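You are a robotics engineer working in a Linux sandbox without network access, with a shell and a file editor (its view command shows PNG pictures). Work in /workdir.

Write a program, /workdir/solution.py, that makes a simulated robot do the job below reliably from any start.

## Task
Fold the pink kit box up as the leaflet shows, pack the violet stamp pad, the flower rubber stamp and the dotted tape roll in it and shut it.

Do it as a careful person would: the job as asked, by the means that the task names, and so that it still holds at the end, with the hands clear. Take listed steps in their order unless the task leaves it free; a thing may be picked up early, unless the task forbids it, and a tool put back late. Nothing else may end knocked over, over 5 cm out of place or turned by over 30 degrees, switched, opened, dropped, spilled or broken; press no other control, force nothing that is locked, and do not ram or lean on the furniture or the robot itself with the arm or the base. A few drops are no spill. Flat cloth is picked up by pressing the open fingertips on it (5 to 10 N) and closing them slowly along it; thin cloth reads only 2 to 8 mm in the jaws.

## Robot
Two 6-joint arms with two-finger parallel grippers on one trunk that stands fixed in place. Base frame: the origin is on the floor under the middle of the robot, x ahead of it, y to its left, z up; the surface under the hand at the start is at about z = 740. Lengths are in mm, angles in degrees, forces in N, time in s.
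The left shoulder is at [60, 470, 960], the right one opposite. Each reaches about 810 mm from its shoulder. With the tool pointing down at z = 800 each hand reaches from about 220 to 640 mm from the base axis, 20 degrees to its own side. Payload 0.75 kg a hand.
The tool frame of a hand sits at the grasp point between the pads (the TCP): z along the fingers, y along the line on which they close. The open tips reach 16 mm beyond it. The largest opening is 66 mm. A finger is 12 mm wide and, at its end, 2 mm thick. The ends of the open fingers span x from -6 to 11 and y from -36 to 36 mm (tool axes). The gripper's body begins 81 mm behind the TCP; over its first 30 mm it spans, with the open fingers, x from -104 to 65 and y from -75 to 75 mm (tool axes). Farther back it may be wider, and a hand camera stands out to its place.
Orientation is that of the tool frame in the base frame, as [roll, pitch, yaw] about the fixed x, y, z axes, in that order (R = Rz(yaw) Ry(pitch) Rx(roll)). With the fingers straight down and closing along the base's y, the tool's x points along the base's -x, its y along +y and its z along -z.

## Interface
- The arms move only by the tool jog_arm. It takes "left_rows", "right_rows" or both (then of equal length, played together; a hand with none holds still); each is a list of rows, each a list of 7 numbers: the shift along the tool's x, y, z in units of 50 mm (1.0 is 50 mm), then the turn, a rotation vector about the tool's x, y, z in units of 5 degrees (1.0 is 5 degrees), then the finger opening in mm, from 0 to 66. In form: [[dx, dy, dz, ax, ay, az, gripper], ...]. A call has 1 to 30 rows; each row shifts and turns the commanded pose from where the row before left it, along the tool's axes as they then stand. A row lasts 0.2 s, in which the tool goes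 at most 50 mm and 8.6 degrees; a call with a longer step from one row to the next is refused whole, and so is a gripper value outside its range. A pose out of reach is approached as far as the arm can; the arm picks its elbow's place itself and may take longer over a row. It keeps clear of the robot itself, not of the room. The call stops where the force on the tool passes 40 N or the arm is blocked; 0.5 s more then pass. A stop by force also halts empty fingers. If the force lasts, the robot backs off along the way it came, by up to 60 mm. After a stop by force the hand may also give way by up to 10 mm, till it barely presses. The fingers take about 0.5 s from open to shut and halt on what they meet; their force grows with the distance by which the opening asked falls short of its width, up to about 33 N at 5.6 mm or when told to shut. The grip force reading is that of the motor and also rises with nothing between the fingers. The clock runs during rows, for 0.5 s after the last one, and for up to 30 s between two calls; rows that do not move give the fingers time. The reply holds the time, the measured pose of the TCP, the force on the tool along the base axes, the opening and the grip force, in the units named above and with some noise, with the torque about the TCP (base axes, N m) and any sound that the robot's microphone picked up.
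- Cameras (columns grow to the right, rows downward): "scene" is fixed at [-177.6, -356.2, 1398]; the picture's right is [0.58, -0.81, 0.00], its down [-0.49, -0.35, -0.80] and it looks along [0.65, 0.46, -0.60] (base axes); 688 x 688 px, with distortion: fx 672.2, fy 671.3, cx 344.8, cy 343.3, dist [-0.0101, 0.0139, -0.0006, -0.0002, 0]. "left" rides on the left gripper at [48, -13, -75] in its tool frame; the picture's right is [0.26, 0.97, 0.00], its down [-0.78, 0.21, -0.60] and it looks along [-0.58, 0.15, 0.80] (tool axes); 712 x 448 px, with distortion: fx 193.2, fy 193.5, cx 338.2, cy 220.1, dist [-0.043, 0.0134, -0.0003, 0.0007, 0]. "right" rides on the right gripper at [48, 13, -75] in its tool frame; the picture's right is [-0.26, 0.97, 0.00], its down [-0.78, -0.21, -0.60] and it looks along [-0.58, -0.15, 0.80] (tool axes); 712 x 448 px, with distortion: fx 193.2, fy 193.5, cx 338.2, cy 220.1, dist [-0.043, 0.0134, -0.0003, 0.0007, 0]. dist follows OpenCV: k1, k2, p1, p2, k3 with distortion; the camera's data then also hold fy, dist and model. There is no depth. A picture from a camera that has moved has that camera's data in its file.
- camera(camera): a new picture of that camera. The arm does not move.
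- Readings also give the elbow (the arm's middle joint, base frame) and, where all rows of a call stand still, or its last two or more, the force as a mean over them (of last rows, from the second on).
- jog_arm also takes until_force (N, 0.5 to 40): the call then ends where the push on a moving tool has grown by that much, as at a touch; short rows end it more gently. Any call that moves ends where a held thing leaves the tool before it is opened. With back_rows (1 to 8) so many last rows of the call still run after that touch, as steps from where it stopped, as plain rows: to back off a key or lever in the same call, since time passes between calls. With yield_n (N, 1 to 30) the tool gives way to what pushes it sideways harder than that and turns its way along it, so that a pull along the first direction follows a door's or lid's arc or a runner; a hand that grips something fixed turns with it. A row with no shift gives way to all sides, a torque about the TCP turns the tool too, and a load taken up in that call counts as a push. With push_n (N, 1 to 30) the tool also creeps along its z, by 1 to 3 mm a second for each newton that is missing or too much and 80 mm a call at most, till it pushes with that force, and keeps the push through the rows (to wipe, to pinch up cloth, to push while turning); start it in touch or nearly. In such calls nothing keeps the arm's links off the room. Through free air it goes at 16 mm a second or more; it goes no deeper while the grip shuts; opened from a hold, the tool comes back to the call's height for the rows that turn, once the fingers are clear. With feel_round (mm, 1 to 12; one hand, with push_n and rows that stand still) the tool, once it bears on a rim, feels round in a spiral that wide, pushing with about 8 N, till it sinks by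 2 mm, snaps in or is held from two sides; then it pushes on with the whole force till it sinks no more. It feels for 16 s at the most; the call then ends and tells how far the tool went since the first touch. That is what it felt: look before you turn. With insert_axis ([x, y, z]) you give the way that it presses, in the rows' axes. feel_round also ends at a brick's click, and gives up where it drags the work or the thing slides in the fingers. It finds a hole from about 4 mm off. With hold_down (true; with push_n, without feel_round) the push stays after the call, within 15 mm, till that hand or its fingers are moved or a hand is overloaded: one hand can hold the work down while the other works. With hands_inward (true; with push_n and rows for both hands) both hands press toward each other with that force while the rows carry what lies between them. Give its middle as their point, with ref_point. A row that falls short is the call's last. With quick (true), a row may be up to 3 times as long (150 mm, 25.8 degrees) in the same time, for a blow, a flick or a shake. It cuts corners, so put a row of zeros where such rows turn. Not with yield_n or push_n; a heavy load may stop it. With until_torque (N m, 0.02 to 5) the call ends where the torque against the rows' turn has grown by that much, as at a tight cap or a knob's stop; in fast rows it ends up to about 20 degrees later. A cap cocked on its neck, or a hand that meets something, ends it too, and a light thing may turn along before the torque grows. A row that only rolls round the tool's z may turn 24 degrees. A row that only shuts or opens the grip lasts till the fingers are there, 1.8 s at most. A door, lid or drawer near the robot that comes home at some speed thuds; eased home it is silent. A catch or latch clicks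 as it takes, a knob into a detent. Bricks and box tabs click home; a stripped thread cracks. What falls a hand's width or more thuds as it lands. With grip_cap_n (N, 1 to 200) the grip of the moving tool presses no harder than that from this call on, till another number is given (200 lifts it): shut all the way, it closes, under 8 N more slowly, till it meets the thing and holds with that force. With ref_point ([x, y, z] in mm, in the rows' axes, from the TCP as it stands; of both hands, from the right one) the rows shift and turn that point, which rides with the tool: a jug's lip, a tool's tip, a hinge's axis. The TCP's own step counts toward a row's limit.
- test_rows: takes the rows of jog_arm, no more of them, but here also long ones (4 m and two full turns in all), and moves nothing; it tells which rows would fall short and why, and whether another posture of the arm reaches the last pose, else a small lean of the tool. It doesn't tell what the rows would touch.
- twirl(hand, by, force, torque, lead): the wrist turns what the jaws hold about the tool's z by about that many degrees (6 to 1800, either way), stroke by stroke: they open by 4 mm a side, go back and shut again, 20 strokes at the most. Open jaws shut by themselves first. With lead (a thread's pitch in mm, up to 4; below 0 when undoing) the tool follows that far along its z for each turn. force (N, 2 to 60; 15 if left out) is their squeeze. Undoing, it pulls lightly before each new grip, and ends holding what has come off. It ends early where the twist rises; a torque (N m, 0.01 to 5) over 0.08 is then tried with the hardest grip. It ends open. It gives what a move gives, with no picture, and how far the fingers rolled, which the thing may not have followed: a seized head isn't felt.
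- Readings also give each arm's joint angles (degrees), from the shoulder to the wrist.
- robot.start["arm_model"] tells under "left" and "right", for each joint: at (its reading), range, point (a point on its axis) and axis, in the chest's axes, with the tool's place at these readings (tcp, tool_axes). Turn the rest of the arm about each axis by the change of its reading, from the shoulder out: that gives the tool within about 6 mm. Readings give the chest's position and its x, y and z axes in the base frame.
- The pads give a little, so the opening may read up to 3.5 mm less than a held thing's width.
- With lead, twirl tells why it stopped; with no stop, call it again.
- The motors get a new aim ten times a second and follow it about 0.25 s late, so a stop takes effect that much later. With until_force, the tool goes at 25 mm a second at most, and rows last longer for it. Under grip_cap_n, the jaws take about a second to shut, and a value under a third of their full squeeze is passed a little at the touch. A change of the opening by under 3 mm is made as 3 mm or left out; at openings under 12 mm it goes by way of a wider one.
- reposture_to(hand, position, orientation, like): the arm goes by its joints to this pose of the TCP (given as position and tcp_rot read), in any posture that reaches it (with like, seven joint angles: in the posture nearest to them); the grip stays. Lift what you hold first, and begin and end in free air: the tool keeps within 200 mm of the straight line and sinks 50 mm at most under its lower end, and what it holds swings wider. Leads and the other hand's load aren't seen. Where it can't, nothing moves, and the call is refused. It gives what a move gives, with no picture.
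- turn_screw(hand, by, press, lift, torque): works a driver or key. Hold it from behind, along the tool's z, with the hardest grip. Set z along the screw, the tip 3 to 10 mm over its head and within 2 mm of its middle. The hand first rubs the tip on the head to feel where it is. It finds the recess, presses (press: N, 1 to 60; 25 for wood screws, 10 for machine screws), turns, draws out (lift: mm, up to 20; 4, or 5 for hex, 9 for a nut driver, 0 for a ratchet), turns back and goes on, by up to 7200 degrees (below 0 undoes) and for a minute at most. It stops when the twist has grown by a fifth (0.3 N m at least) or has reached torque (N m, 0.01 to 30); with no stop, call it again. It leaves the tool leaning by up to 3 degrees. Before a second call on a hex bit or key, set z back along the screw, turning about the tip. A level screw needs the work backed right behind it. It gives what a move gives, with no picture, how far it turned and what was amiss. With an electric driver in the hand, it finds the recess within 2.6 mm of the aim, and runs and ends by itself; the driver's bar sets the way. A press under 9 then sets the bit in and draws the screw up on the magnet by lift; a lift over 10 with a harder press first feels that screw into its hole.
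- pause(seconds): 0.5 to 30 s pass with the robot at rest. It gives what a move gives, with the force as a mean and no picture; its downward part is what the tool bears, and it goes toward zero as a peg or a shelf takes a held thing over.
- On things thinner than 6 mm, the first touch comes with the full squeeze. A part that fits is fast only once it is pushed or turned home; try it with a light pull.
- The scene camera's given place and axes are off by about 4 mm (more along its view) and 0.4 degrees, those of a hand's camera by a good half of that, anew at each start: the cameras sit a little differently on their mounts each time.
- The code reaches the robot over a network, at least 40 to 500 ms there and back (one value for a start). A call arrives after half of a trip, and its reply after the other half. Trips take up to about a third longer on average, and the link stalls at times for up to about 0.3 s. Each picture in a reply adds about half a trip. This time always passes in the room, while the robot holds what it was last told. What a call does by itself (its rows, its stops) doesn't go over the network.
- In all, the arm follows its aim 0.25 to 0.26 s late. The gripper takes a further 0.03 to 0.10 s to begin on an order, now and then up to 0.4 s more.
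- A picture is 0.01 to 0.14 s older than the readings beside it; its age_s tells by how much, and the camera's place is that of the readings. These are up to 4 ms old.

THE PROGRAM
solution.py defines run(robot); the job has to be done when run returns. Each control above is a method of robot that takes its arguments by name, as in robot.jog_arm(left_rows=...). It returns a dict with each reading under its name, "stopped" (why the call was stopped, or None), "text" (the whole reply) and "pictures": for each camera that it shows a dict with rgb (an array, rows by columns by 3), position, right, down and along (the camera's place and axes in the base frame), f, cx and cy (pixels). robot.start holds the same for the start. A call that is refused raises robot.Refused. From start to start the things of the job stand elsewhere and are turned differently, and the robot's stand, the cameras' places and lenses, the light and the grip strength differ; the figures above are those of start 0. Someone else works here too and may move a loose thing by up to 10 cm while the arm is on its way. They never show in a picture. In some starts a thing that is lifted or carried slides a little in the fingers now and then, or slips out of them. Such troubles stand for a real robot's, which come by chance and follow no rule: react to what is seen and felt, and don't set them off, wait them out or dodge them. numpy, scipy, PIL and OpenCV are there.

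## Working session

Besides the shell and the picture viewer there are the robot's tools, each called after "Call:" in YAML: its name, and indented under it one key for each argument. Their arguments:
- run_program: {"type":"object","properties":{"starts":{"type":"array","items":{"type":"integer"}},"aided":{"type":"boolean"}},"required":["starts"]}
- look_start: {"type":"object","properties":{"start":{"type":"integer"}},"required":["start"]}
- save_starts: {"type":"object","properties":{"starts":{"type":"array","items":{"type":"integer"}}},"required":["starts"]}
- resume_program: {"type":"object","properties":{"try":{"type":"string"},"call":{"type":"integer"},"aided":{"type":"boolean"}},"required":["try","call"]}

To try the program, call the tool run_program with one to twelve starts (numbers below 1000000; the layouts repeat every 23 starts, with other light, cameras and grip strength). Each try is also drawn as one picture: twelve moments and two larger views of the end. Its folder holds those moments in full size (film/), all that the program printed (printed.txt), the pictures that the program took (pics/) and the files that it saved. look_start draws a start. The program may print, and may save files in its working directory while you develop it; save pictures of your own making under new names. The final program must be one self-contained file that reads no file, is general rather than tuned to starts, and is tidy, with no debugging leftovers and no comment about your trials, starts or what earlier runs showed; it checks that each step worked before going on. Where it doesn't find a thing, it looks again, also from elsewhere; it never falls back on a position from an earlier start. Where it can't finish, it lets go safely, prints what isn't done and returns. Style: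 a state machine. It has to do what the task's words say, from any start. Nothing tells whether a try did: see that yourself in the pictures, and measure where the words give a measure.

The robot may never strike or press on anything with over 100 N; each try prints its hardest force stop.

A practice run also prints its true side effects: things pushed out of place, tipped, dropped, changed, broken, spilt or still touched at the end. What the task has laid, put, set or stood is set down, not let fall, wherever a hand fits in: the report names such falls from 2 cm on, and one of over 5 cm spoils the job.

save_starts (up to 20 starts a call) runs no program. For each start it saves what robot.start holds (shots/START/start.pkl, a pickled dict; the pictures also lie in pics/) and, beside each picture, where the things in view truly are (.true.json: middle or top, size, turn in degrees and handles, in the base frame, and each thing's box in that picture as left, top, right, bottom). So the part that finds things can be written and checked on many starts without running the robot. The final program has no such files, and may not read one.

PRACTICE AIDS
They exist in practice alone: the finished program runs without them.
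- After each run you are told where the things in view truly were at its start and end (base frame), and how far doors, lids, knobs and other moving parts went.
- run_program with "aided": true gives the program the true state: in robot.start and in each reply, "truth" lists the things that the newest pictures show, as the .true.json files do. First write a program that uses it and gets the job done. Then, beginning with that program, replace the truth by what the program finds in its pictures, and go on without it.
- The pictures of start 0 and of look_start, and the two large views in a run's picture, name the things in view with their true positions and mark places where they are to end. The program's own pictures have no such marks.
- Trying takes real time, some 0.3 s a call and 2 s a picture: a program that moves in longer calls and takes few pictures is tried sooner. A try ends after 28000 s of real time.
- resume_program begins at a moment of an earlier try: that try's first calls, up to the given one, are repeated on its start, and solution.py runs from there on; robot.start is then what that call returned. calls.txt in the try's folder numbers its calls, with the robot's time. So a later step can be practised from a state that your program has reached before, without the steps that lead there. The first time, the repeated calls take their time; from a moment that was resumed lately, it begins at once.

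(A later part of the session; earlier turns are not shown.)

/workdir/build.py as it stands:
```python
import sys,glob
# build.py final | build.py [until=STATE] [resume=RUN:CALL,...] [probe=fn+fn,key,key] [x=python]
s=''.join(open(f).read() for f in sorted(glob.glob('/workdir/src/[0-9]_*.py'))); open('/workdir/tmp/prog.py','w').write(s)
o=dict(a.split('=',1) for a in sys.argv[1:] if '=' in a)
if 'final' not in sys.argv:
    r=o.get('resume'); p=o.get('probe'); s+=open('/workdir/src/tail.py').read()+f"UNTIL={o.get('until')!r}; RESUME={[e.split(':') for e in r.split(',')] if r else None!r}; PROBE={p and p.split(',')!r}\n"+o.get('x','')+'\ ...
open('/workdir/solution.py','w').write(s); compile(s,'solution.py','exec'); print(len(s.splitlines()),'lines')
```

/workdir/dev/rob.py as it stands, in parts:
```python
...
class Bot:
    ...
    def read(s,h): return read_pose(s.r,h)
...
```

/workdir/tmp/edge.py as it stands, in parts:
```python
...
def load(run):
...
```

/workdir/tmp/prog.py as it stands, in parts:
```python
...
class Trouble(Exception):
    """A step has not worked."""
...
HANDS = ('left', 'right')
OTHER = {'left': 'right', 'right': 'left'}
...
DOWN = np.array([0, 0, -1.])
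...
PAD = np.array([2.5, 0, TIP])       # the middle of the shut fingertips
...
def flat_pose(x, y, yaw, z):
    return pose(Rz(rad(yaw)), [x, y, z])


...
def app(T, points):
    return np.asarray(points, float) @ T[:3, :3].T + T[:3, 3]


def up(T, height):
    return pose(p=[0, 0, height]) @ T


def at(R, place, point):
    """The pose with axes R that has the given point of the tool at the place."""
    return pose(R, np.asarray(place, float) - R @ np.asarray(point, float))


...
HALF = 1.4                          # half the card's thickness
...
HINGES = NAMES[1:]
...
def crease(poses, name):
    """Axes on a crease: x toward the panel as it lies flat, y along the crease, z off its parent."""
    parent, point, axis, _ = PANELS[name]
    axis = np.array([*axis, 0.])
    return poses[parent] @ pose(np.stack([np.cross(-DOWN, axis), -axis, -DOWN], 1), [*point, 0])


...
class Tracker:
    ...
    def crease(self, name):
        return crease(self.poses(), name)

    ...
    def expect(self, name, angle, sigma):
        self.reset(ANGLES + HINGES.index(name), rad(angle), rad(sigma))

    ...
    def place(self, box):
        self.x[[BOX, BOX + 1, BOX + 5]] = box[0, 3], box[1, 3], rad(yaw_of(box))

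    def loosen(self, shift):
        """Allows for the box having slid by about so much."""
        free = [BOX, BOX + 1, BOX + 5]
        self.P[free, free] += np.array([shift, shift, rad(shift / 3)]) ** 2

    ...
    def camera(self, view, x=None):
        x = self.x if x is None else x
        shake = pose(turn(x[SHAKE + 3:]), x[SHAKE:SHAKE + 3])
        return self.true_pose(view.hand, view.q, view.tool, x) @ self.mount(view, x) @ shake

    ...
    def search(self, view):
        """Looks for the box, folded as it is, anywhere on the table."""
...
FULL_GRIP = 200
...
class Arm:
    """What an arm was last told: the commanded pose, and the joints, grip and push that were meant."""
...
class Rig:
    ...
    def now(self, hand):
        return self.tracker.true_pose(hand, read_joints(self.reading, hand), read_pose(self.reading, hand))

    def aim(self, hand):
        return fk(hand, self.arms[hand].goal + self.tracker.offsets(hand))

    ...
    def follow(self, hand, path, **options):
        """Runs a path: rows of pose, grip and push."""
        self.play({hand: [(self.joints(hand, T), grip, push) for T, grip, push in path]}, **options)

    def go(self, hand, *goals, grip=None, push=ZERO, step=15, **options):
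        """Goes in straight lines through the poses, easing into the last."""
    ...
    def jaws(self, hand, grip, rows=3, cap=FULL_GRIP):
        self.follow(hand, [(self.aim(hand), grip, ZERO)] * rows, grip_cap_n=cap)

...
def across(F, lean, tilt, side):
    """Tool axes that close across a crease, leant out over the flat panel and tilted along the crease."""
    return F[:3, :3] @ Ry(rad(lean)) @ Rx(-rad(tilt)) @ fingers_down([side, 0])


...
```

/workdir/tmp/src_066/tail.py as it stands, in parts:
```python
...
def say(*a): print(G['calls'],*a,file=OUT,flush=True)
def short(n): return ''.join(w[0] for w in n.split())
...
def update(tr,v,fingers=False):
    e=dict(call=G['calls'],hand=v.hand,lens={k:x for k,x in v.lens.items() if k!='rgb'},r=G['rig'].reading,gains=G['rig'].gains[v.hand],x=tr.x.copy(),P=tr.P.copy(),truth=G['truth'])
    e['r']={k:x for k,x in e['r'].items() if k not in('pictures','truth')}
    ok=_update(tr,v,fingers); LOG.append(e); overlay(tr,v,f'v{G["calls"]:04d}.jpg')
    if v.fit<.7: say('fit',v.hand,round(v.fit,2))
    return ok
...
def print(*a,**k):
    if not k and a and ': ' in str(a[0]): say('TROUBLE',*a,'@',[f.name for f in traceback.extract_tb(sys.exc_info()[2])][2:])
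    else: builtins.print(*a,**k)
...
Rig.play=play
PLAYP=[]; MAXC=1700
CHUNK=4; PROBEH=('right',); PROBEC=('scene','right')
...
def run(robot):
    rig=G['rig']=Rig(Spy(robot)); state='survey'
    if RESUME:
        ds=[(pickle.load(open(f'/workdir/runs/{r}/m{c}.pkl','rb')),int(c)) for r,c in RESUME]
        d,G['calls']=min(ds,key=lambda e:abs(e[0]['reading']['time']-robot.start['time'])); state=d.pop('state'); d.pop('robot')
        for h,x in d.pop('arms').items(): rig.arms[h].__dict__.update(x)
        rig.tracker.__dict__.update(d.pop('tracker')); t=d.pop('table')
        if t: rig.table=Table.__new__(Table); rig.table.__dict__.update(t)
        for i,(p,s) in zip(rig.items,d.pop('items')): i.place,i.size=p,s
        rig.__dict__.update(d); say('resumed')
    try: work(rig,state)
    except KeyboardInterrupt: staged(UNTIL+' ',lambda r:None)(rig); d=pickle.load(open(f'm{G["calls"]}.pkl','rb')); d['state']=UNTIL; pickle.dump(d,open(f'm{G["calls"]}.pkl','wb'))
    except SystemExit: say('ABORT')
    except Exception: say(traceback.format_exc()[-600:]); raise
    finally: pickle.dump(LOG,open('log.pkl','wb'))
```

```bash
cd /workdir; sed -n 370,441p runs/066_start108/calls.txt | sed 's/ s jog_arm//' | tr '\n' ';'; ls runs/067_start108/*.pkl; grep -n "class Tracker" -A190 src/2_vision.py | cut -d- -f2- | cut -c1-130
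```

```text
370 938.8;371 969.5 s pause;372 971.9;373 973.2;374 974.8;375 975.9;376 980.5;377 981.6;378 983.2;379 984.7;380 990.6;381 996.0;382 996.2 s camera;383 1000.9;384 1001.1 s camera;385 1004.0;386 1004.2 s camera;387 1006.7;388 1008.4;389 1008.7 s camera;390 1010.0;391 1011.0;392 1011.9;393 1012.9;394 1013.8;395 1014.8;396 1015.7;397 1016.6;398 1017.7;399 1023.0;400 1025.6;401 1028.0;402 1030.3;403 1037.0 s pause;404 1038.8;405 1041.2;406 1042.5;407 1044.7;408 1044.9 s camera;409 1047.9;410 1048.1 s camera;411 1054.5;412 1055.8;413 1056.0 s camera;414 1058.4;415 1059.8;416 1060.7;417 1064.1;418 1065.7;419 1065.9 s camera;420 1068.1;421 1075.0;422 1081.6;423 1083.7;424 1085.7;425 1089.5;426 1091.6;427 1092.9;428 1094.2;429 1096.0;430 1098.5;431 1099.7;432 1101.8;433 1104.2;434 1105.6;435 1110.9;436 1112.1;437 1114.0;438 1114.3 s camera;439 1117.2;440 1117.5 s camera;441 1125.2;runs/067_start108/log.pkl
runs/067_start108/m0.pkl
runs/067_start108/m102.pkl
runs/067_start108/m171.pkl
runs/067_start108/m263.pkl
runs/067_start108/m290.pkl
runs/067_start108/m317.pkl
runs/067_start108/m370.pkl
runs/067_start108/m39.pkl
runs/067_start108/m398.pkl
runs/067_start108/m483.pkl
169:class Tracker:
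    """A Kalman filter that fits the card's and the fingers' outlines to the pictures."""

    def __init__(self):
        self.x, self.postures = np.zeros(SIZE), {}
        self.x[BOX:BOX + 3] = 400, 100, TABLE + HALF
        arm = [*rad([1.5, 1.5, 1.5, 3, 3, 3]), 2.5, 2.5, 3, *rad([.2] * 3)]
        self.P = np.diag(np.array(arm * 2 + [30, 30, .3, 1e-4, 1e-4, rad(6)] + [1e-4] * 20) ** 2)

    def box(self, x=None):
        b = (self.x if x is None else x)[BOX:ANGLES]
        return pose(Rz(b[5]) @ Ry(b[4]) @ Rx(b[3]), b[:3])

    def angles(self, x=None):
        return dict(zip(HINGES, deg((self.x if x is None else x)[ANGLES:SHAKE])))

    def poses(self, x=None):
        return panel_poses(self.box(x), self.angles(x))

    def crease(self, name):
        return crease(self.poses(), name)

    def offsets(self, hand):
        return self.x[ARM[hand]:ARM[hand] + 6]

    def reset(self, i, value, sigma):
        self.x[i] = value
        self.P[i, :] = self.P[:, i] = 0
        self.P[i, i] = sigma ** 2

    def expect(self, name, angle, sigma):
        self.reset(ANGLES + HINGES.index(name), rad(angle), rad(sigma))

    def expect_all(self, angles, sigma):
        for name, angle in angles.items():
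            self.expect(name, angle, sigma)

    def place(self, box):
        self.x[[BOX, BOX + 1, BOX + 5]] = box[0, 3], box[1, 3], rad(yaw_of(box))

    def loosen(self, shift):
        """Allows for the box having slid by about so much."""
        free = [BOX, BOX + 1, BOX + 5]
        self.P[free, free] += np.array([shift, shift, rad(shift / 3)]) ** 2

    def restore_arms(self, x, P):
        """Goes back to an earlier estimate of the arms' errors."""
        self.x[:BOX] = x[:BOX]
        self.P[:BOX] = self.P[:, :BOX] = 0
        self.P[:BOX, :BOX] = P[:BOX, :BOX]
        self.loosen(5)

    def true_pose(self, hand, q, tool, x=None):
        errors = (self.x if x is None else x)[ARM[hand]:ARM[hand] + 6]
        return fk(hand, q + errors) @ inv(fk(hand, q)) @ tool

    def mount(self, view, x):
        errors = x[ARM[view.hand] + 6:ARM[view.hand] + 12]
        return pose(p=errors[:3]) @ view.mount @ pose(turn(errors[3:]))

    def camera(self, view, x=None):
        x = self.x if x is None else x
        shake = pose(turn(x[SHAKE + 3:]), x[SHAKE:SHAKE + 3])
        return self.true_pose(view.hand, view.q, view.tool, x) @ self.mount(view, x) @ shake

    def finger_edges(self, view, x, reach):
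        """Measures the fingers' edges: sensitivities, pixel errors and weights."""
        rows = []
        for side, (a, b, count) in product((-1, 1), FINGER_EDGES):
            a, b, core = [np.array([p[0], side * (p[1] + view.opening / 2), p[2]]) for p in (a, b, (3, 1, 0))]
            rows += [(a + t * (b - a), unit(b - a), core) for t in np.linspace(.07, .97, count)]
        points, tangents, cores = [np.array(column) for column in zip(*rows)]
        camera, first = self.mount(view, x), ARM[view.hand] + 6
        pixels, normals, slopes = edge_pixels(view, camera, points, tangents)
        sign = np.sign((normals * (pixels - project(view.lens, camera, cores))).sum(1))[:, None]
        places = np.arange(-reach - 1.5, reach + 1.6, .5)
        light = sample(view.light, pixels[:, None] + (normals * sign)[:, None] * places[:, None])
        errors, strength = peaks((light[:, 4:] - light[:, :-4]) / (light[:, :-4] + 30), places[2:-2])
        J = -edge_rows(camera, points, slopes * sign, twists(lambda y: self.mount(view, y), x, range(first, first + 6)))
        ok = strength > .35
        return J[ok], errors[ok], np.full(ok.sum(), 3.)

    def skyline(self, view, x):
        """The card's edge points that should be seen against something else."""
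        camera, poses = self.camera(view, x), self.poses(x)
        T = np.array([poses[name] for name in NAMES])[EDGE_PANEL]
        middle = np.einsum('nij,nj->ni', T[:, :3, :3], EDGE_POINT) + T[:, :3, 3]
        outward, face = np.einsum('nij,nj->ni', T[:, :3, :3], EDGE_NORMAL), T[:, :3, 2]
        sight, tangents = camera[:3, 3] - middle, np.cross(face, outward)
        lift = face * (HALF * np.sign((sight * face).sum(1)) * ((sight * outward).sum(1) <= 0))[:, None]
        points, beyond = middle + lift, np.cross(tangents, sight)
        beyond *= (np.sign((beyond * (outward + lift)).sum(1)) / (norm(beyond, axis=1) + 1e-9))[:, None]
        pixels, normals, slopes = edge_pixels(view, camera, points, tangents)
        sign = np.where((slopes * beyond).sum(1) < 0, -1, 1)[:, None]
        ok = ((pixels > 4) & (pixels < np.array(view.light.shape[::-1]) - 5)).all(1)
        ok &= sight @ camera[:3, 2] < -.35 * norm(sight, axis=1)
        for gap in (np.full(len(ok), 2.), np.maximum(4 / (norm(slopes, axis=1) + 1e-9), 4)):
            ok[ok] = ~hidden(poses, camera[:3, 3], points[ok] + beyond[ok] * gap[ok, None])
        return [a[ok] for a in (points, pixels, normals * sign, slopes * sign, EDGE_PANEL, EDGE_NUMBER)]

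    def card_edges(self, view, x, sigmas):
        """Measures the card's edges: sensitivities, pixel errors, weights, tolerances; and how many are due."""
        points, pixels, normals, slopes, panel, number = self.skyline(view, x)
        if len(points) < 10:
            return np.zeros((0, SIZE)), ZERO[:0], ZERO[:0], ZERO[:0], 0
        own, poses = [*range(ARM[view.hand], ARM[view.hand] + 12), *range(SHAKE, SIZE)], self.poses(x)
        J = edge_rows(self.box(x), points, slopes, twists(self.box, x, range(BOX, ANGLES)))
        J -= edge_rows(self.camera(view, x), points, slopes, twists(lambda y: self.camera(view, y), x, own))
        for j, name in enumerate(HINGES):
            F = crease(poses, name)
            J[:, ANGLES + j] = CARRIES[panel, j] * (np.cross(points - F[:3, 3], F[:3, 1]) * slopes).sum(1)
        reach = np.clip(sigmas * np.sqrt(((J @ self.P) * J).sum(1)), 2.5, 40)[:, None]
        places = np.arange(-np.ceil(reach.max()) - 2, np.ceil(reach.max()) + 2.1, .5)
        line = pixels[:, None] + normals[:, None] * places[:, None]
        pink, dark, places = sample(view.pink, line), sample(view.dark, line, 0), places[2:-2]
        inner, outer = pink[:, :-4], pink[:, 4:]
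        void = (dark[:, :-4] + dark[:, 4:] > 0) | (inner < .01) | (outer > .03) | (np.abs(places) > reach + 1)
        errors, strength = peaks(np.where(void, 0, inner - outer) * (1 - .3 * np.abs(places) / (reach + 1)), places)
        ok = strength > .03
        weights = 4 / (1 + np.bincount(number[ok], minlength=number.max() + 1)[number] / 4)
        due = (~dark[:, 2:-2][:, np.abs(places) < 2.6].any(1)).sum()
        return J[ok], errors[ok], weights[ok], np.maximum(reach[ok, 0] / 5, .5), due

    def update(self, view, fingers=False):
        """Takes a picture in if the model can be fitted to it, and tells whether it could."""
        joints = np.arange(6) + ARM[view.hand]
        moved = np.abs(view.q - self.postures.get(view.hand, view.q + 1)).max()
        self.P[joints, joints] += rad(.25) ** 2 * min(moved / .5, 1)
        self.postures[view.hand] = view.q
        for i, sigma in enumerate([.3] * 3 + [rad(.08)] * 3):
            self.reset(SHAKE + i, 0, sigma)
        x = self.x
        for _ in range(3):
            x, information, view.fit = self.fit(view, x, fingers)
            if view.fit > .85:
                break
        if view.fit < .5:
            return False
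        P = np.linalg.inv(information)
        self.x, self.P = x, (P + P.T) / 2
        return True

    def fit(self, view, x, fingers):
        """A robust fit from x on, in ever narrower searches; also gives the share of the edges that it meets."""
        prior = np.linalg.inv(self.P)
        for k, sigmas in enumerate((3, 2.5, 1.7, 1.2, .8, .5, .3, .15, .05)):
            J, errors, weights, tolerance, due = self.card_edges(view, x, sigmas)
            count, power, step = len(errors), 1 if k < 4 else 2, np.zeros(SIZE)
            if fingers:
                more = self.finger_edges(view, x, max(2, 12 - 2 * k))
                J, errors, weights = [np.r_[a, b] for a, b in zip((J, errors, weights), more)]
                tolerance = np.r_[tolerance, np.full(len(errors) - count, max(.5, 2.5 - .5 * k))]
            for _ in range(8):
                w = weights * (.5 / tolerance / (1 + ((errors - J @ step) / tolerance) ** 2)) ** power
                information = J.T @ (J * w[:, None]) + prior
                step = np.linalg.solve(information, J.T @ (w * errors) - prior @ (x - self.x))
            x = x + step
        return x, information, (np.abs(errors - J @ step)[:count] < 1.2).sum() / max(due, 25)

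    def search(self, view):
        """Looks for the box, folded as it is, anywhere on the table."""
        seen, found = view.from_above(self.camera(view), view.card, TABLE + HALF), []
        seen, half = np.pad(seen, 80), 80
        for yaw in range(0, 360, 5):
            shapes = outlines(panel_poses(flat_pose(PLAN_X[half], PLAN_Y[half], yaw, 0), self.angles()))
            card = on_plan(shapes)[:2 * half + 1, :2 * half + 1]
            template = card - .7 * (~card & (distance_to(card) < 24))
            _, top, _, (j, i) = cv2.minMaxLoc(cv2.matchTemplate(np.float32(seen), np.float32(template), cv2.TM_CCORR))
            found.append((top, PLAN_X[i], PLAN_Y[j], yaw))
        self.place(flat_pose(*max(found)[1:], 0))

    def match(self, views, hinges):
        """Moves the box and the given hinges (name: range) till the model covers the pictures' pink."""
        cameras, count = [self.camera(view) for view in views], len(hinges)
        free = [BOX, BOX + 1, BOX + 5] + [ANGLES + HINGES.index(name) for name in hinges]
        low, high = rad(np.reshape(list(hinges.values()), (count, 2))).T

        def state(values):
            x = self.x.copy()
            x[free] = *values[:3], *np.clip(values[3:], low, high)
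            return x

        def cover(values):
            x = state(values)
            change = norm((x - self.x)[BOX:BOX + 2]) + np.abs(deg(x - self.x)[BOX + 5:SHAKE]).sum()
            shapes = outlines(self.poses(x))
            return sum(total_under(v.card, v.paint(c, shapes)) for v, c in zip(views, cameras)) - 1.5 * change
        grid = list(product(*[np.arange(a, b + .01, rad(3 * count)) for a, b in zip(low, high)]))
        fits = [climb(cover, self.x[free], [12, 12, rad(4)] + [rad(4)] * count, 4)]
        for start in (self.x[free], fits[0][0]) if hinges else ():
            start = max((np.r_[start[:3], angles] for angles in grid), key=cover)
```

```bash
cd /workdir/tmp; cat > e.py <<'E'
s=open('/workdir/src/tail.py').read()
s=s.replace("""        rig.__dict__.update(d); say('resumed')
""","""        rig.__dict__.update(d); say('resumed')
        if BORROW:
            rig.reading=robot.start; rig.arms={h:Arm(h,robot.start) for h in HANDS}; t={}
            for c in ('scene','left','right'): rig.robot.camera(camera=c); t.update(G['truth'])
            b=t['pink kit box']; rig.tracker.place(flat_pose(*b['centre'][:2],b['yaw'],0)); rig.tracker.loosen(3)
            for n in HINGES:
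                if n in t: rig.tracker.expect(n,t[n]['now'],1 if t[n]['now']>3 else .01)
            say('borrowed',*[f"{short(n)}={e['now']:.0f}" for n,e in sorted(t.items()) if 'now' in e]); state=BORROW
            for h in HANDS: rig.go(h,up(rig.aim(h),8),up(rig.aim(h),4),free=True)
""").replace("PLAYP=[]; MAXC=1700","PLAYP=[]; MAXC=1700; BORROW=None")
open('/workdir/src/tail.py','w').write(s)
E
python3 e.py; cd ..; python3 build.py "until=fold the left wing" resume=067_start108:398 "x=PLAYP=[('roll_front+lock_front+pry','front wall,wall top,inner wall,front ear,side')]; MAXC=500; BORROW='fold the front'
_f2=Rig.follow
def f2(rig,hand,path,**o):
    if traceback.extract_stack()[-2].name=='roll_front' and len(path)>8:
        for i in range(0,len(path),5): _f2(rig,hand,path[i:i+5],**o)
    else: _f2(rig,hand,path,**o)
Rig.follow=f2"
```

```text
2133 lines
```

Call:
resume_program:
  try: "066_start108"
  call: 410
  aided: true

```text
start 108: the program ran to its end; ended at 1159 s after 81 calls; force stops 0; side effects: none; picture: runs/068_start108/film.png
truly, at the start (base frame, mm): pink kit box middle [395.0, 46.0, 741.0], turned 10.0 degrees; violet stamp pad middle [396.0, -212.0, 748.0], turned 149.0 degrees; pink kit box inside top [394.0, 48.0, 743.0], turned 10.0 degrees; flower rubber stamp middle [362.0, -319.0, 749.0], turned 25.0 degrees; dotted tape roll middle [560.0, -146.0, 749.0], turned -110.0 degrees; pink kit box left side middle [280.0, 25.0, 741.0], turned to -0.0 degrees (shut 90.0, open 0.0); pink kit box back wall middle [377.0, 141.0, 741.0], turned to -0.0 degrees (shut 90.0, open 0.0); pink kit box left back ear middle [263.0, 119.0, 741.0], turned to 0.0 degrees (shut 90.0, open 0.0); pink kit box front wall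 middle [412.0, -49.0, 741.0], turned to -0.0 degrees (shut 90.0, open 0.0); pink kit box left front ear middle [298.0, -71.0, 741.0], turned to -0.0 degrees (shut 90.0, open 0.0); pink kit box wall top middle [417.0, -76.0, 741.0], turned to -0.0 degrees (shut 90.0, open 0.0); pink kit box right side middle [509.0, 67.0, 741.0], turned to 0.0 degrees (shut 90.0, open 0.0); pink kit box inner wall middle [422.0, -103.0, 741.0], turned to -0.0 degrees (shut 90.0, open 0.0); pink kit box right back ear middle [491.0, 161.0, 741.0], turned to 0.0 degrees (shut 90.0, open 0.0); pink kit box lid middle [361.0, 230.0, 741.0], turned to -0.0 degrees (shut 90.0, open 0.0); pink kit box left lid wing middle [257.0, 214.0, 741.0], turned to 0.0 degrees (shut 90.0, open 0.0)
truly, at the end (base frame, mm): pink kit box middle [402.0, -42.0, 742.0], turned -4.0 degrees; violet stamp pad middle [522.0, -310.0, 748.0], turned 46.0 degrees; pink kit box inside top [403.0, -40.0, 743.0], turned -4.0 degrees; flower rubber stamp middle [586.0, -372.0, 749.0], turned -89.0 degrees; dotted tape roll middle [560.0, -146.0, 749.0], turned -110.0 degrees; red swatch pad middle [345.0, 530.0, 752.0], turned -90.0 degrees; spine bar middle [401.0, 530.0, 751.0], turned -90.0 degrees; purple swatch pad middle [469.0, 530.0, 752.0], turned -90.0 degrees; slatted paper rest middle [460.0, 530.0, 744.0], turned -90.0 degrees; pink kit box lid flap middle [420.0, 232.0, 742.0], turned to 0.2 degrees (shut 90.0, open 0.0); pink kit box left lid wing middle [309.0, 155.0, 742.0], turned to 0.1 degrees (shut 90.0, open 0.0); pink kit box wall top middle [398.0, -110.0, 791.0], turned to 80.0 degrees (shut 90.0, open 0.0); pink kit box left front ear middle [336.0, -106.0, 766.0], turned to 89.6 degrees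 (shut 90.0, open 0.0); orange swatch pad middle [547.0, 530.0, 752.0], turned -90.0 degrees; pink kit box lid middle [414.0, 145.0, 742.0], turned to -0.0 degrees (shut 90.0, open 0.0); pink kit box front wall middle [398.0, -113.0, 766.0], turned to 89.5 degrees (shut 90.0, open 0.0)
truly, parts that move: pink kit box left side turns from 90 (shut) to 0 (open) degrees: -0 at the start, -0 to 137.2 on the way, 90.2 at the end; pink kit box back wall turns from 90 (shut) to 0 (open) degrees: -0 at the start, -0.8 to 1.3 on the way, 0 at the end; pink kit box left back ear turns from 90 (shut) to 0 (open) degrees: 0 at the start, -5.5 to 146.8 on the way, 87.3 at the end; pink kit box front wall turns from 90 (shut) to 0 (open) degrees: -0 at the start, -0.1 to 91.6 on the way, 89.5 at the end; pink kit box left front ear turns from 90 (shut) to 0 (open) degrees: -0 at the start, -5.5 to 146.8 on the way, 89.6 at the end; pink kit box wall top turns from 90 (shut) to 0 (open) degrees: -0 at the start, -0.1 to 98.3 on the way, 80 at the end; pink kit box right side turns from 90 (shut) to 0 (open) degrees: 0 at the start, 0 to 133.9 on the way, 88.7 at the end; pink kit box inner wall turns from 90 (shut) to 0 (open) degrees: -0 at the start, -0 to 109 on the way, 99.1 at the end
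```

```bash
cd /workdir; cat runs/068_start108/dev.txt | cut -c1-150
```

```text
398 resumed
401 borrowed bw=-0 fw=-0 iw=8 lbe=87 lfe=88 ls=82 rbe=88 rfe=76 rs=80 wt=9
403 == fold the front 1052
407  insp [395, -59, -3]  wt 12/8.6
412  Q roll_front fw=-0 iw=8 lfe=88 ls=82 rfe=76 wt=9 [398, -62] l:F[-5, 8, 4]m[0, 0, 0]
414  Q roll_front fw=0 iw=8 lfe=88 ls=90 rfe=76 wt=9 [397, -62] l:F[-7, 10, 3]m[-2, 0, 0]
416  Q roll_front fw=0 iw=8 lfe=88 ls=90 rfe=76 wt=9 [397, -62] l:F[2, -7, 20]m[-2, -1, 0]
421  Q roll_front fw=0 iw=8 lfe=88 ls=90 rfe=76 wt=9 [397, -62] r:F[-3, -2, 4]m[0, 1, 0]
423  Q roll_front fw=11 iw=16 lfe=88 ls=90 rfe=76 wt=18 [397, -61] r:F[-3, -4, -7]m[-2, 0, -1]
425  Q roll_front fw=40 iw=18 lfe=88 ls=90 rfe=76 rs=80 wt=21 [397, -60] r:F[-2, -4, -5]m[0, -2, 1]
427  Q roll_front fw=75 iw=12 lfe=89 ls=90 rfe=85 rs=75 wt=15 [397, -60] r:F[-6, -7, 3]m[-1, -1, -1]
429  Q roll_front fw=91 iw=11 lfe=96 ls=90 rfe=93 rs=75 wt=16 [398, -60] r:F[-7, -12, 2]m[-1, -4, -3]
431  Q roll_front fw=92 iw=15 lfe=117 ls=90 rfe=98 rs=76 wt=30 [400, -56] r:F[-9, -17, 9]m[2, -9, -2]
433  Q roll_front fw=90 iw=11 lfe=90 ls=90 rfe=93 rs=78 wt=26 [400, -56] r:F[8, 5, -3]m[-2, 0, -2]
435  Q roll_front fw=82 iw=11 lfe=89 ls=90 rfe=88 rs=78 wt=24 [400, -56] r:F[7, 4, -5]m[-4, -1, -2]
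437  Q roll_front fw=91 iw=26 lfe=99 ls=90 rfe=97 rs=80 wt=41 [400, -56] r:F[-6, -8, 7]m[-3, -3, -3]
439  Q roll_front fw=91 iw=26 lfe=99 ls=90 rfe=98 rs=85 wt=64 [400, -56] r:F[-8, -8, 6]m[-3, -3, -4]
441  Q roll_front fw=91 iw=27 lfe=97 ls=90 rfe=98 rs=86 wt=70 [400, -56] r:F[-7, -8, 8]m[-2, -3, -2]
443  Q roll_front fw=91 iw=27 lfe=97 ls=90 rfe=97 rs=88 wt=78 [400, -56] r:F[-4, -5, 8]m[-2, -4, -1]
445  Q roll_front fw=90 iw=25 lfe=91 ls=90 rfe=91 rs=89 wt=90 [400, -56] r:F[-6, -5, 6]m[-2, -5, -3]
447  Q roll_front fw=90 iw=31 lfe=90 ls=90 rfe=90 rs=90 wt=98 [400, -56] r:F[-5, -5, 7]m[-1, 2, 1]
449  Q lock_front fw=90 iw=59 lfe=90 ls=90 rfe=90 rs=90 wt=98 [400, -56] r:F[6, 8, 0]m[-1, 3, 3]
451  Q lock_front fw=90 iw=109 lfe=90 ls=90 rfe=90 rs=88 wt=71 [400, -57] r:F[7, 11, -6]m[-1, 2, -1]
453  Q lock_front fw=90 iw=109 lfe=90 ls=90 rfe=90 rs=88 wt=71 [400, -57] r:F[-3, -1, 17]m[-2, 2, 3]
455  Q lock_front fw=90 iw=108 lfe=90 ls=90 rfe=90 rs=88 wt=72 [400, -57] l:F[-3, 5, -5]m[1, 2, 0]
457  Q lock_front fw=90 iw=108 lfe=90 ls=90 rfe=90 rs=88 wt=72 [400, -58] l:F[0, 1, -4]m[3, 1, 1]
459  Q lock_front fw=90 iw=108 lfe=90 ls=90 rfe=90 rs=88 wt=72 [400, -58] l:F[0, 1, -5]m[2, 2, -2]
460 heard: click, click
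461  Q lock_front fw=90 iw=100 lfe=90 ls=90 rfe=90 rs=89 wt=80 [400, -59] r:F[4, 6, 18]m[-3, 0, -7]
463  Q lock_front fw=90 iw=100 lfe=90 ls=90 rfe=90 rs=89 wt=80 [400, -59] r:F[4, 4, 7]m[0, 0, 0]
465  Q lock_front fw=90 iw=99 lfe=90 ls=90 rfe=90 rs=89 wt=80 [402, -42] r:F[1, -2, 9]m[1, -4, 0]
467  Q lock_front fw=90 iw=99 lfe=90 ls=90 rfe=90 rs=89 wt=80 [402, -42] r:F[0, 1, -5]m[-1, -3, -3]
474 fit right 0.69
474 fit right 0.61
474  insp [403, -40, -3]  fw 88/89.5 iw 50/99.1
478  insp [403, -42, -3] (402.0, -42.0, -4.0)
479 == fold the left wing  1159
```

Call:
resume_program:
  try: "066_start108"
  call: 440
  aided: true

```text
start 108: the program ran to its end; ended at 1256 s after 103 calls; force stops 0; side effects: kit box front is still touched; kit box inner is still touched; kit box left side is still touched; picture: runs/069_start108/film.png
truly, at the start (base frame, mm): pink kit box middle [395.0, 46.0, 741.0], turned 10.0 degrees; violet stamp pad middle [396.0, -212.0, 748.0], turned 149.0 degrees; pink kit box inside top [394.0, 48.0, 743.0], turned 10.0 degrees; flower rubber stamp middle [362.0, -319.0, 749.0], turned 25.0 degrees; dotted tape roll middle [560.0, -146.0, 749.0], turned -110.0 degrees; pink kit box left side middle [280.0, 25.0, 741.0], turned to -0.0 degrees (shut 90.0, open 0.0); pink kit box back wall middle [377.0, 141.0, 741.0], turned to -0.0 degrees (shut 90.0, open 0.0); pink kit box left back ear middle [263.0, 119.0, 741.0], turned to 0.0 degrees (shut 90.0, open 0.0); pink kit box front wall middle [412.0, -49.0, 741.0], turned to -0.0 degrees (shut 90.0, open 0.0); pink kit box left front ear middle [298.0, -71.0, 741.0], turned to -0.0 degrees (shut 90.0, open 0.0); pink kit box wall top middle [417.0,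 -76.0, 741.0], turned to -0.0 degrees (shut 90.0, open 0.0); pink kit box right side middle [509.0, 67.0, 741.0], turned to 0.0 degrees (shut 90.0, open 0.0); pink kit box inner wall middle [422.0, -103.0, 741.0], turned to -0.0 degrees (shut 90.0, open 0.0); pink kit box right back ear middle [491.0, 161.0, 741.0], turned to 0.0 degrees (shut 90.0, open 0.0); pink kit box lid middle [361.0, 230.0, 741.0], turned to -0.0 degrees (shut 90.0, open 0.0); pink kit box left lid wing middle [257.0, 214.0, 741.0], turned to 0.0 degrees (shut 90.0, open 0.0)
truly, at the end (base frame, mm): pink kit box middle [391.0, -65.0, 741.0], turned -3.0 degrees; violet stamp pad middle [522.0, -310.0, 748.0], turned 46.0 degrees; pink kit box inside top [391.0, -63.0, 743.0], turned -3.0 degrees; flower rubber stamp middle [586.0, -372.0, 749.0], turned -89.0 degrees; dotted tape roll middle [560.0, -146.0, 749.0], turned -110.0 degrees; pink kit box inner wall middle [388.0, -120.0, 776.0], turned to 102.2 degrees (shut 90.0, open 0.0); pink kit box front wall middle [387.0, -137.0, 766.0], turned to 88.0 degrees (shut 90.0, open 0.0); pink kit box wall top middle [387.0, -135.0, 793.0], turned to 45.2 degrees (shut 90.0, open 0.0); pink kit box left side middle [299.0, -59.0, 766.0], turned to 88.1 degrees (shut 90.0, open 0.0); pink kit box left back ear middle [331.0, 9.0, 767.0], turned to 87.1 degrees (shut 90.0, open 0.0); pink kit box right front ear middle [451.0, -137.0, 768.0], turned to 89.4 degrees (shut 90.0, open 0.0); pink kit box left front ear middle [324.0, -129.0, 767.0], turned to 89.4 degrees (shut 90.0, open 0.0); pink kit box right side middle [484.0, -70.0, 766.0], turned to 86.8 degrees (shut 90.0, open 0.0); pink kit box back wall middle [397.0, 31.0, 741.0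], turned to 0.0 degrees (shut 90.0, open 0.0); pink kit box right back ear middle [461.0, 1.0, 767.0], turned to 87.1 degrees (shut 90.0, open 0.0); pink kit box left lid wing middle [297.0, 131.0, 742.0], turned to 0.2 degrees (shut 90.0, open 0.0)
truly, parts that move: pink kit box left side turns from 90 (shut) to 0 (open) degrees: -0 at the start, -0 to 90.6 on the way, 88.1 at the end; pink kit box back wall turns from 90 (shut) to 0 (open) degrees: -0 at the start, -0.4 to 0.3 on the way, 0 at the end; pink kit box left back ear turns from 90 (shut) to 0 (open) degrees: 0 at the start, 0 to 87.4 on the way, 87.1 at the end; pink kit box front wall turns from 90 (shut) to 0 (open) degrees: -0 at the start, -0 to 90.9 on the way, 88 at the end; pink kit box left front ear turns from 90 (shut) to 0 (open) degrees: -0 at the start, -0 to 104.5 on the way, 89.4 at the end; pink kit box wall top turns from 90 (shut) to 0 (open) degrees: -0 at the start, -0 to 60.5 on the way, 45.2 at the end; pink kit box right side turns from 90 (shut) to 0 (open) degrees: 0 at the start, 0 to 92.2 on the way, 86.8 at the end; pink kit box inner wall turns from 90 (shut) to 0 (open) degrees: -0 at the start, -0 to 120.5 on the way, 102.2 at the end
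```

```bash
cd /workdir; cat runs/069_start108/dev.txt | cut -c1-150 | head -50
```

```text
398 resumed
401 borrowed bw=-0 fw=52 iw=70 lbe=87 lfe=88 ls=82 rbe=87 rfe=80 rs=80 wt=34
403 == fold the front 1121
407  insp [394, -60, -3]  fw 52/51.7 iw 69/70.5
412  Q roll_front fw=52 iw=70 lfe=88 ls=82 rfe=80 wt=34 [397, -62] l:F[-3, 6, 3]m[2, 1, 1]
414  Q roll_front fw=52 iw=70 lfe=88 ls=89 rfe=79 wt=34 [395, -63] l:F[-6, 10, 3]m[-1, 1, -2]
416  Q roll_front fw=52 iw=70 lfe=88 ls=90 rfe=79 wt=34 [395, -63] l:F[4, -9, 17]m[-2, 1, -2]
421  Q roll_front fw=52 iw=70 lfe=88 ls=90 rfe=79 rs=80 wt=34 [395, -62] r:F[0, 0, 4]m[-1, 1, 0]
423  Q roll_front fw=52 iw=70 lfe=88 ls=90 rfe=79 rs=80 wt=34 [395, -62] r:F[-6, -6, 2]m[1, 0, 1]
425  Q roll_front fw=70 iw=72 lfe=88 ls=90 rfe=100 rs=80 wt=34 [395, -62] r:F[-7, -6, 6]m[2, 1, 2]
427  Q roll_front fw=87 iw=74 lfe=89 ls=90 rfe=123 rs=92 wt=36 [395, -62] r:F[-7, -8, 14]m[3, 3, 8]
429  Q roll_front fw=89 iw=78 lfe=90 ls=90 rfe=124 rs=92 wt=31 [395, -62] r:F[-9, -9, 18]m[4, 6, 14]
431  Q roll_front fw=73 iw=81 lfe=89 ls=90 rfe=88 rs=88 wt=39 [395, -62] r:F[6, 7, -3]m[1, 0, -2]
433  Q roll_front fw=72 iw=80 lfe=88 ls=88 rfe=88 rs=88 wt=39 [394, -61] l:F[6, -12, 8]m[-1, 3, -2]
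435  Q roll_front fw=86 iw=82 lfe=103 ls=91 rfe=89 rs=84 wt=37 [394, -60] r:F[-6, -5, 9]m[2, 4, 4]
437  Q roll_front fw=88 iw=96 lfe=90 ls=88 rfe=89 rs=84 wt=38 [394, -60] r:F[-4, -5, 6]m[2, 4, 2]
439  Q roll_front fw=88 iw=101 lfe=90 ls=88 rfe=89 rs=85 wt=44 [394, -60] r:F[-5, -4, 5]m[2, 4, 2]
441  Q roll_front fw=89 iw=102 lfe=90 ls=88 rfe=89 rs=86 wt=46 [394, -60] r:F[-6, -5, 4]m[2, 3, 0]
443  Q lock_front fw=89 iw=110 lfe=90 ls=88 rfe=90 rs=87 wt=49 [394, -60] r:F[6, 10, -3]m[2, 4, 1]
445  Q lock_front fw=90 iw=120 lfe=90 ls=88 rfe=90 rs=88 wt=59 [392, -61] r:F[8, 12, -6]m[-1, 3, -5]
447  Q lock_front fw=90 iw=120 lfe=90 ls=88 rfe=90 rs=88 wt=59 [392, -61] r:F[-1, 1, 10]m[-1, 3, -2]
449  Q lock_front fw=90 iw=120 lfe=90 ls=88 rfe=90 rs=88 wt=60 [391, -61] l:F[-2, 3, -5]m[-4, 4, -2]
451  Q lock_front fw=90 iw=120 lfe=90 ls=88 rfe=90 rs=88 wt=60 [391, -61] l:F[-1, 2, -4]m[-4, 0, 1]
453  Q lock_front fw=90 iw=120 lfe=90 ls=88 rfe=90 rs=88 wt=60 [391, -61] l:F[-2, 0, -6]m[-3, 1, -3]
455  Q lock_front fw=90 iw=119 lfe=90 ls=88 rfe=90 rs=88 wt=60 [390, -63] r:F[0, 2, 17]m[-2, 1, -7]
457  Q lock_front fw=90 iw=119 lfe=90 ls=88 rfe=90 rs=88 wt=60 [392, -62] r:F[-6, -7, 3]m[2, 1, 0]
459  Q lock_front fw=59 iw=71 lfe=88 ls=82 rfe=82 rs=80 wt=34 [392, -69] r:F[-6, -6, 3]m[3, 1, 0]
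461  Q lock_front fw=52 iw=71 lfe=88 ls=82 rfe=79 rs=80 wt=34 [393, -65] r:F[0, 1, -6]m[3, -1, -2]
468  insp [392, -63, -2]  fw 50/51.7 iw 61/71.2
473  Q roll_front fw=52 iw=71 lfe=88 ls=82 rfe=79 wt=34 [393, -65] l:F[-5, 9, 3]m[1, -1, 0]
475  Q roll_front fw=52 iw=71 lfe=88 ls=90 rfe=79 wt=34 [392, -67] l:F[-7, 7, 3]m[-2, -2, 2]
477  Q roll_front fw=52 iw=71 lfe=88 ls=90 rfe=79 wt=34 [391, -67] l:F[4, -8, 18]m[-2, -2, 0]
480 fit right 0.66
482  Q roll_front fw=52 iw=71 lfe=88 ls=90 rfe=79 rs=80 wt=34 [391, -66] r:F[1, 1, 4]m[1, -1, 1]
484  Q roll_front fw=52 iw=72 lfe=88 ls=90 rfe=79 rs=80 wt=34 [391, -66] r:F[-6, -4, 4]m[1, 1, -1]
486  Q roll_front fw=69 iw=71 lfe=88 ls=90 rfe=99 rs=80 wt=34 [391, -66] r:F[-5, -7, 3]m[2, -1, -1]
488  Q roll_front fw=90 iw=71 lfe=90 ls=90 rfe=129 rs=92 wt=34 [391, -66] r:F[-6, -7, 10]m[3, 1, 4]
490  Q roll_front fw=91 iw=72 lfe=102 ls=90 rfe=128 rs=92 wt=34 [392, -66] r:F[-10, -12, 20]m[4, 4, 13]
492  Q roll_front fw=68 iw=79 lfe=88 ls=90 rfe=87 rs=87 wt=38 [392, -66] r:F[7, 6, -3]m[0, -2, -2]
494  Q roll_front fw=68 iw=79 lfe=88 ls=88 rfe=87 rs=87 wt=38 [391, -66] l:F[6, -12, 8]m[-2, -2, 0]
496  Q roll_front fw=85 iw=80 lfe=104 ls=90 rfe=89 rs=84 wt=37 [391, -65] r:F[-4, -5, 8]m[0, 2, 1]
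497 STOP stopped in row 7 (right hand): the held thing left the tool; the comma
499  Q roll_front fw=86 iw=96 lfe=89 ls=88 rfe=89 rs=86 wt=39 [391, -65] l:F[-1, 1, 18]m[-3, -1, 0] r:F[7, 7, -4]m[-1, 1, 0]
500  Q roll_front fw=86 iw=95 lfe=89 ls=88 rfe=89 rs=86 wt=39 [391, -65] r:F[7, 7, -4]m[-1, 1, 0]
501 ABORT
```

```bash
cd /workdir; cat > tmp/rolls.py <<'E'
import pickle,glob,sys,re,numpy as np
for d in sorted(sum([glob.glob(f'runs/{p}_*') for p in sys.argv[1:]],[])):
    try: L=pickle.load(open(d+'/log.pkl','rb')); T=open(d+'/dev.txt').read()
    except Exception as e: continue
    m=re.search(r'(\d+) == fold the front',T); n=re.search(r'(\d+) == fold the left wing',T)
    if not m: continue
    a=int(m.group(1)); b=int(n.group(1)) if n else 9999; s={}
    for e in L:
        t=e.get('truth')
        if 'hand' in e and t and a-30<e['call']<a+8:
            for k in 'right side','left side','right front ear','left front ear':
                if k in t: s[k]=t[k]['now']
    print(d[5:],[round(s.get(k,0)) for k in ('right side','left side','right front ear','left front ear')],b-a,len(re.findall('TROUBLE fold the front',T)),end=' | ')
E
python3 tmp/rolls.py 05? 060 063 064 065
```

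```text
050_start1 [77, 81, 88, 88] 9657 1 | 051_start1 [77, 81, 88, 88] 9657 1 | 052_start1 [77, 81, 88, 88] 115 0 | 053_start0 [79, 81, 77, 88] 88 0 | 053_start1 [78, 80, 76, 88] 76 0 | 053_start2 [80, 82, 76, 87] 78 0 | 053_start3 [78, 80, 76, 88] 9632 5 | 053_start6 [76, 80, 76, 88] 9622 5 | 053_start7 [78, 82, 77, 88] 123 0 | 054_start6 [76, 80, 76, 88] 79 0 | 055_start10 [84, 81, 77, 88] 56 0 | 055_start11 [80, 83, 77, 88] 9598 3 | 055_start12 [84, 82, 77, 88] 61 0 | 055_start14 [84, 81, 77, 88] 58 0 | 055_start15 [78, 82, 76, 87] 9622 3 | 055_start16 [79, 82, 76, 88] 59 0 | 055_start27 [80, 81, 76, 88] 58 0 | 055_start28 [83, 82, 76, 88] 76 0 | 055_start8 [80, 82, 76, 87] 59 0 | 055_start9 [81, 82, 76, 88] 71 1 | 056_start6 [76, 80, 76, 88] 9622 5 | 057_start6 [76, 80, 76, 88] 9622 3 | 058_start15 [78, 82, 76, 87] 87 0 | 059_start10 [81, 81, 76, 88] 58 0 | 059_start12 [84, 82, 76, 88] 58 0 | 059_start13 [80, 82, 76, 88] 60 0 | 059_start14 [80, 82, 76, 88] 58 0 | 059_start17 [80, 82, 76, 88] 61 0 | 059_start18 [80, 82, 77, 87] 163 2 | 059_start19 [80, 82, 76, 88] 59 0 | 059_start20 [80, 81, 76, 88] 67 0 | 059_start21 [77, 82, 76, 88] 57 0 | 059_start22 [80, 81, 77, 88] 64 0 | 059_start8 [80, 82, 76, 88] 58 0 | 059_start9 [80, 82, 77, 88] 66 0 | 060_start43 [80, 81, 77, 88] 59 0 | 060_start46 [84, 81, 77, 88] 58 0 | 060_start48 [80, 81, 76, 88] 57 0 | 060_start49 [80, 81, 76, 88] 58 0 | 060_start50 [80, 81, 77, 88] 59 0 | 060_start51 [80, 82, 77, 88] 56 0 | 060_start52 [80, 82, 77, 88] 59 0 | 060_start53 [80, 82, 77, 88] 58 0 | 060_start57 [80, 82, 76, 88] 59 0 | 060_start59 [80, 82, 77, 88] 58 0 | 060_start61 [80, 81, 77, 87] 9607 5 | 063_start61 [80, 81, 77, 87] 119 0 | 064_start47 [81, 83, 76, 88] 65 0 | 064_start62 [81, 82, 76, 88] 62 0 | 064_start63 [79, 82, 76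, 88] 71 0 | 064_start64 [79, 82, 76, 87] 98 0 | 064_start65 [81, 83, 76, 88] 90 0 | 064_start66 [80, 81, 76, 88] 63 0 | 064_start67 [82, 82, 76, 88] 62 0 | 064_start68 [79, 80, 76, 88] 9529 5 | 064_start69 [78, 81, 76, 88] 62 0 | 064_start70 [77, 82, 76, 87] 93 0 | 064_start71 [80, 81, 77, 88] 64 0 | 064_start72 [80, 82, 76, 88] 64 0 | 065_start1004 [79, 81, 76, 88] 73 0 | 065_start1007 [79, 80, 77, 87] 62 0 | 065_start1011 [83, 82, 76, 88] 63 0 | 065_start61 [80, 80, 77, 87] 63 0 | 065_start68 [80, 82, 76, 88] 76 0 | 065_start73 [80, 82, 77, 88] 62 0 | 065_start74 [80, 81, 76, 88] 64 0 | 065_start76 [81, 82, 77, 88] 63 0 | 065_start78 [84, 82, 77, 88] 61 0 | 065_start84 [79, 81, 77, 88] 73 0 | 065_start87 [78, 81, 77, 88] 63 0 | 065_start91 [80, 81, 76, 88] 62 0 | 
```

```bash
cd /workdir; cat > tmp/x1.py <<'E'
PLAYP=[('lock_front','front wall,wall top,inner wall,right front ear,right side')]; MAXC=520; BORROW='fold the front'
def lock_front(rig, hand, side=-1):
    other, F = OTHER[hand], rig.tracker.crease('front wall')
    R = across(F, 0, 0, side)
    def pinch(opening, height, grip, force=0):
        return at(R, app(F, [HALF, 0, height]), PAD + [0, side * opening / 2, 0]), grip, DOWN * force
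    rig.follow(hand, [pinch(w, z, w) for w, z in ((34, 19), (33, 15), (31, 12), (28, 8), (25, 7))])
    for _ in range(7):
        opening = rig.opening(hand)
        rig.follow(hand, [pinch(opening + (10 - opening) * t, 7 + 6 * t, 0)
                          for t in np.clip(np.arange(-2, 13) / 10, 0, 1)], grip_cap_n=FULL_GRIP)
        rig.follow(hand, [pinch(10, z, 0, f) for z, f in ((12, 0), (11, 0), (10, 2), (9, 4), (9, 6), (9, 8), (9, 8))])
        if not 10.5 < rig.opening(hand) < 28:
            break
    say('opening',rig.opening(hand))
    if not 6 < rig.opening(hand) < 12:
        raise Trouble('the inner wall is not down')
    rig.go(other, rig.aim(other))
    rig.jaws(other, 30, rows=2)
    rig.go(other, up(rig.aim(other), 55))
    for cap,force in (10,22),(4,12),(7,18),(16,32),(2,8):
        rig.follow(hand, [pinch(10, 9, 0, f*force) for f in (.35,.35,.5,.65,.8,.9,1,1,1)], grip_cap_n=cap)
        say('stroke',cap,force,rig.opening(hand),rig.clicks)
        if rig.clicks: break
        rig.go(hand, rig.now(hand))
        rig.follow(hand,[pinch(13,z,13) for z in (6,8,10,12,14,14)]); say('open',rig.opening(hand))
        rig.follow(hand,[pinch(10,14,0)]*7,grip_cap_n=4); say('shut',rig.opening(hand))
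    raise SystemExit
E
python3 build.py "until=fold the left wing" resume=067_start108:398 "x=$(cat tmp/x1.py)"
```

```text
2154 lines
```

Call:
resume_program:
  try: "066_start108"
  call: 440
  aided: true

```text
start 108: the program ran to its end; ended at 1233 s after 83 calls; force stops 0; side effects: kit box front is still touched; kit box inner is still touched; picture: runs/070_start108/film.png
truly, at the start (base frame, mm): pink kit box middle [395.0, 46.0, 741.0], turned 10.0 degrees; violet stamp pad middle [396.0, -212.0, 748.0], turned 149.0 degrees; pink kit box inside top [394.0, 48.0, 743.0], turned 10.0 degrees; flower rubber stamp middle [362.0, -319.0, 749.0], turned 25.0 degrees; dotted tape roll middle [560.0, -146.0, 749.0], turned -110.0 degrees; pink kit box left side middle [280.0, 25.0, 741.0], turned to -0.0 degrees (shut 90.0, open 0.0); pink kit box back wall middle [377.0, 141.0, 741.0], turned to -0.0 degrees (shut 90.0, open 0.0); pink kit box left back ear middle [263.0, 119.0, 741.0], turned to 0.0 degrees (shut 90.0, open 0.0); pink kit box front wall middle [412.0, -49.0, 741.0], turned to -0.0 degrees (shut 90.0, open 0.0); pink kit box left front ear middle [298.0, -71.0, 741.0], turned to -0.0 degrees (shut 90.0, open 0.0); pink kit box wall top middle [417.0, -76.0, 741.0], turned to -0.0 degrees (shut 90.0, open 0.0); pink kit box right side middle [509.0, 67.0, 741.0], turned to 0.0 degrees (shut 90.0, open 0.0); pink kit box inner wall middle [422.0, -103.0, 741.0], turned to -0.0 degrees (shut 90.0, open 0.0); pink kit box right back ear middle [491.0, 161.0, 741.0], turned to 0.0 degrees (shut 90.0, open 0.0); pink kit box lid middle [361.0, 230.0, 741.0], turned to -0.0 degrees (shut 90.0, open 0.0); pink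 kit box left lid wing middle [257.0, 214.0, 741.0], turned to 0.0 degrees (shut 90.0, open 0.0)
truly, at the end (base frame, mm): pink kit box middle [395.0, -65.0, 751.0], turned -3.0 degrees; violet stamp pad middle [522.0, -310.0, 748.0], turned 46.0 degrees; pink kit box inside top [395.0, -63.0, 752.0], turned -3.0 degrees; dotted tape roll middle [560.0, -146.0, 749.0], turned -110.0 degrees; pink kit box front wall middle [390.0, -136.0, 778.0], turned to 90.3 degrees (shut 90.0, open 0.0); pink kit box inner wall middle [391.0, -128.0, 782.0], turned to 119.7 degrees (shut 90.0, open 0.0); pink kit box wall top middle [390.0, -132.0, 804.0], turned to 55.1 degrees (shut 90.0, open 0.0); pink kit box right front ear middle [454.0, -136.0, 779.0], turned to 89.8 degrees (shut 90.0, open 0.0); pink kit box left side middle [302.0, -59.0, 775.0], turned to 87.8 degrees (shut 90.0, open 0.0); pink kit box left front ear middle [327.0, -129.0, 778.0], turned to 89.8 degrees (shut 90.0, open 0.0); pink kit box left back ear middle [334.0, 9.0, 774.0], turned to 87.0 degrees (shut 90.0, open 0.0); pink kit box right side middle [487.0, -70.0, 776.0], turned to 87.8 degrees (shut 90.0, open 0.0); pink kit box back wall middle [400.0, 31.0, 748.0], turned to 0.0 degrees (shut 90.0, open 0.0); pink kit box right back ear middle [463.0, 1.0, 774.0], turned to 87.0 degrees (shut 90.0, open 0.0); pink kit box left lid wing middle [300.0, 131.0, 744.0], turned to 0.2 degrees (shut 90.0, open 0.0); pink kit box lid middle [405.0, 122.0, 745.0], turned to 0.2 degrees (shut 90.0, open 0.0)
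truly, parts that move: pink kit box left side turns from 90 (shut) to 0 (open) degrees: -0 at the start, -0 to 92.1 on the way, 87.8 at the end; pink kit box back wall turns from 90 (shut) to 0 (open) degrees: -0 at the start, -0.7 to 0.2 on the way, 0 at the end; pink kit box left back ear turns from 90 (shut) to 0 (open) degrees: 0 at the start, 0 to 87.2 on the way, 87 at the end; pink kit box front wall turns from 90 (shut) to 0 (open) degrees: -0 at the start, -0 to 90.5 on the way, 90.3 at the end; pink kit box left front ear turns from 90 (shut) to 0 (open) degrees: -0 at the start, -0 to 108.6 on the way, 89.8 at the end; pink kit box wall top turns from 90 (shut) to 0 (open) degrees: -0 at the start, -0 to 60.4 on the way, 55.1 at the end; pink kit box right side turns from 90 (shut) to 0 (open) degrees: 0 at the start, 0 to 92.2 on the way, 87.8 at the end; pink kit box inner wall turns from 90 (shut) to 0 (open) degrees: -0 at the start, -0 to 121.6 on the way, 119.7 at the end
```

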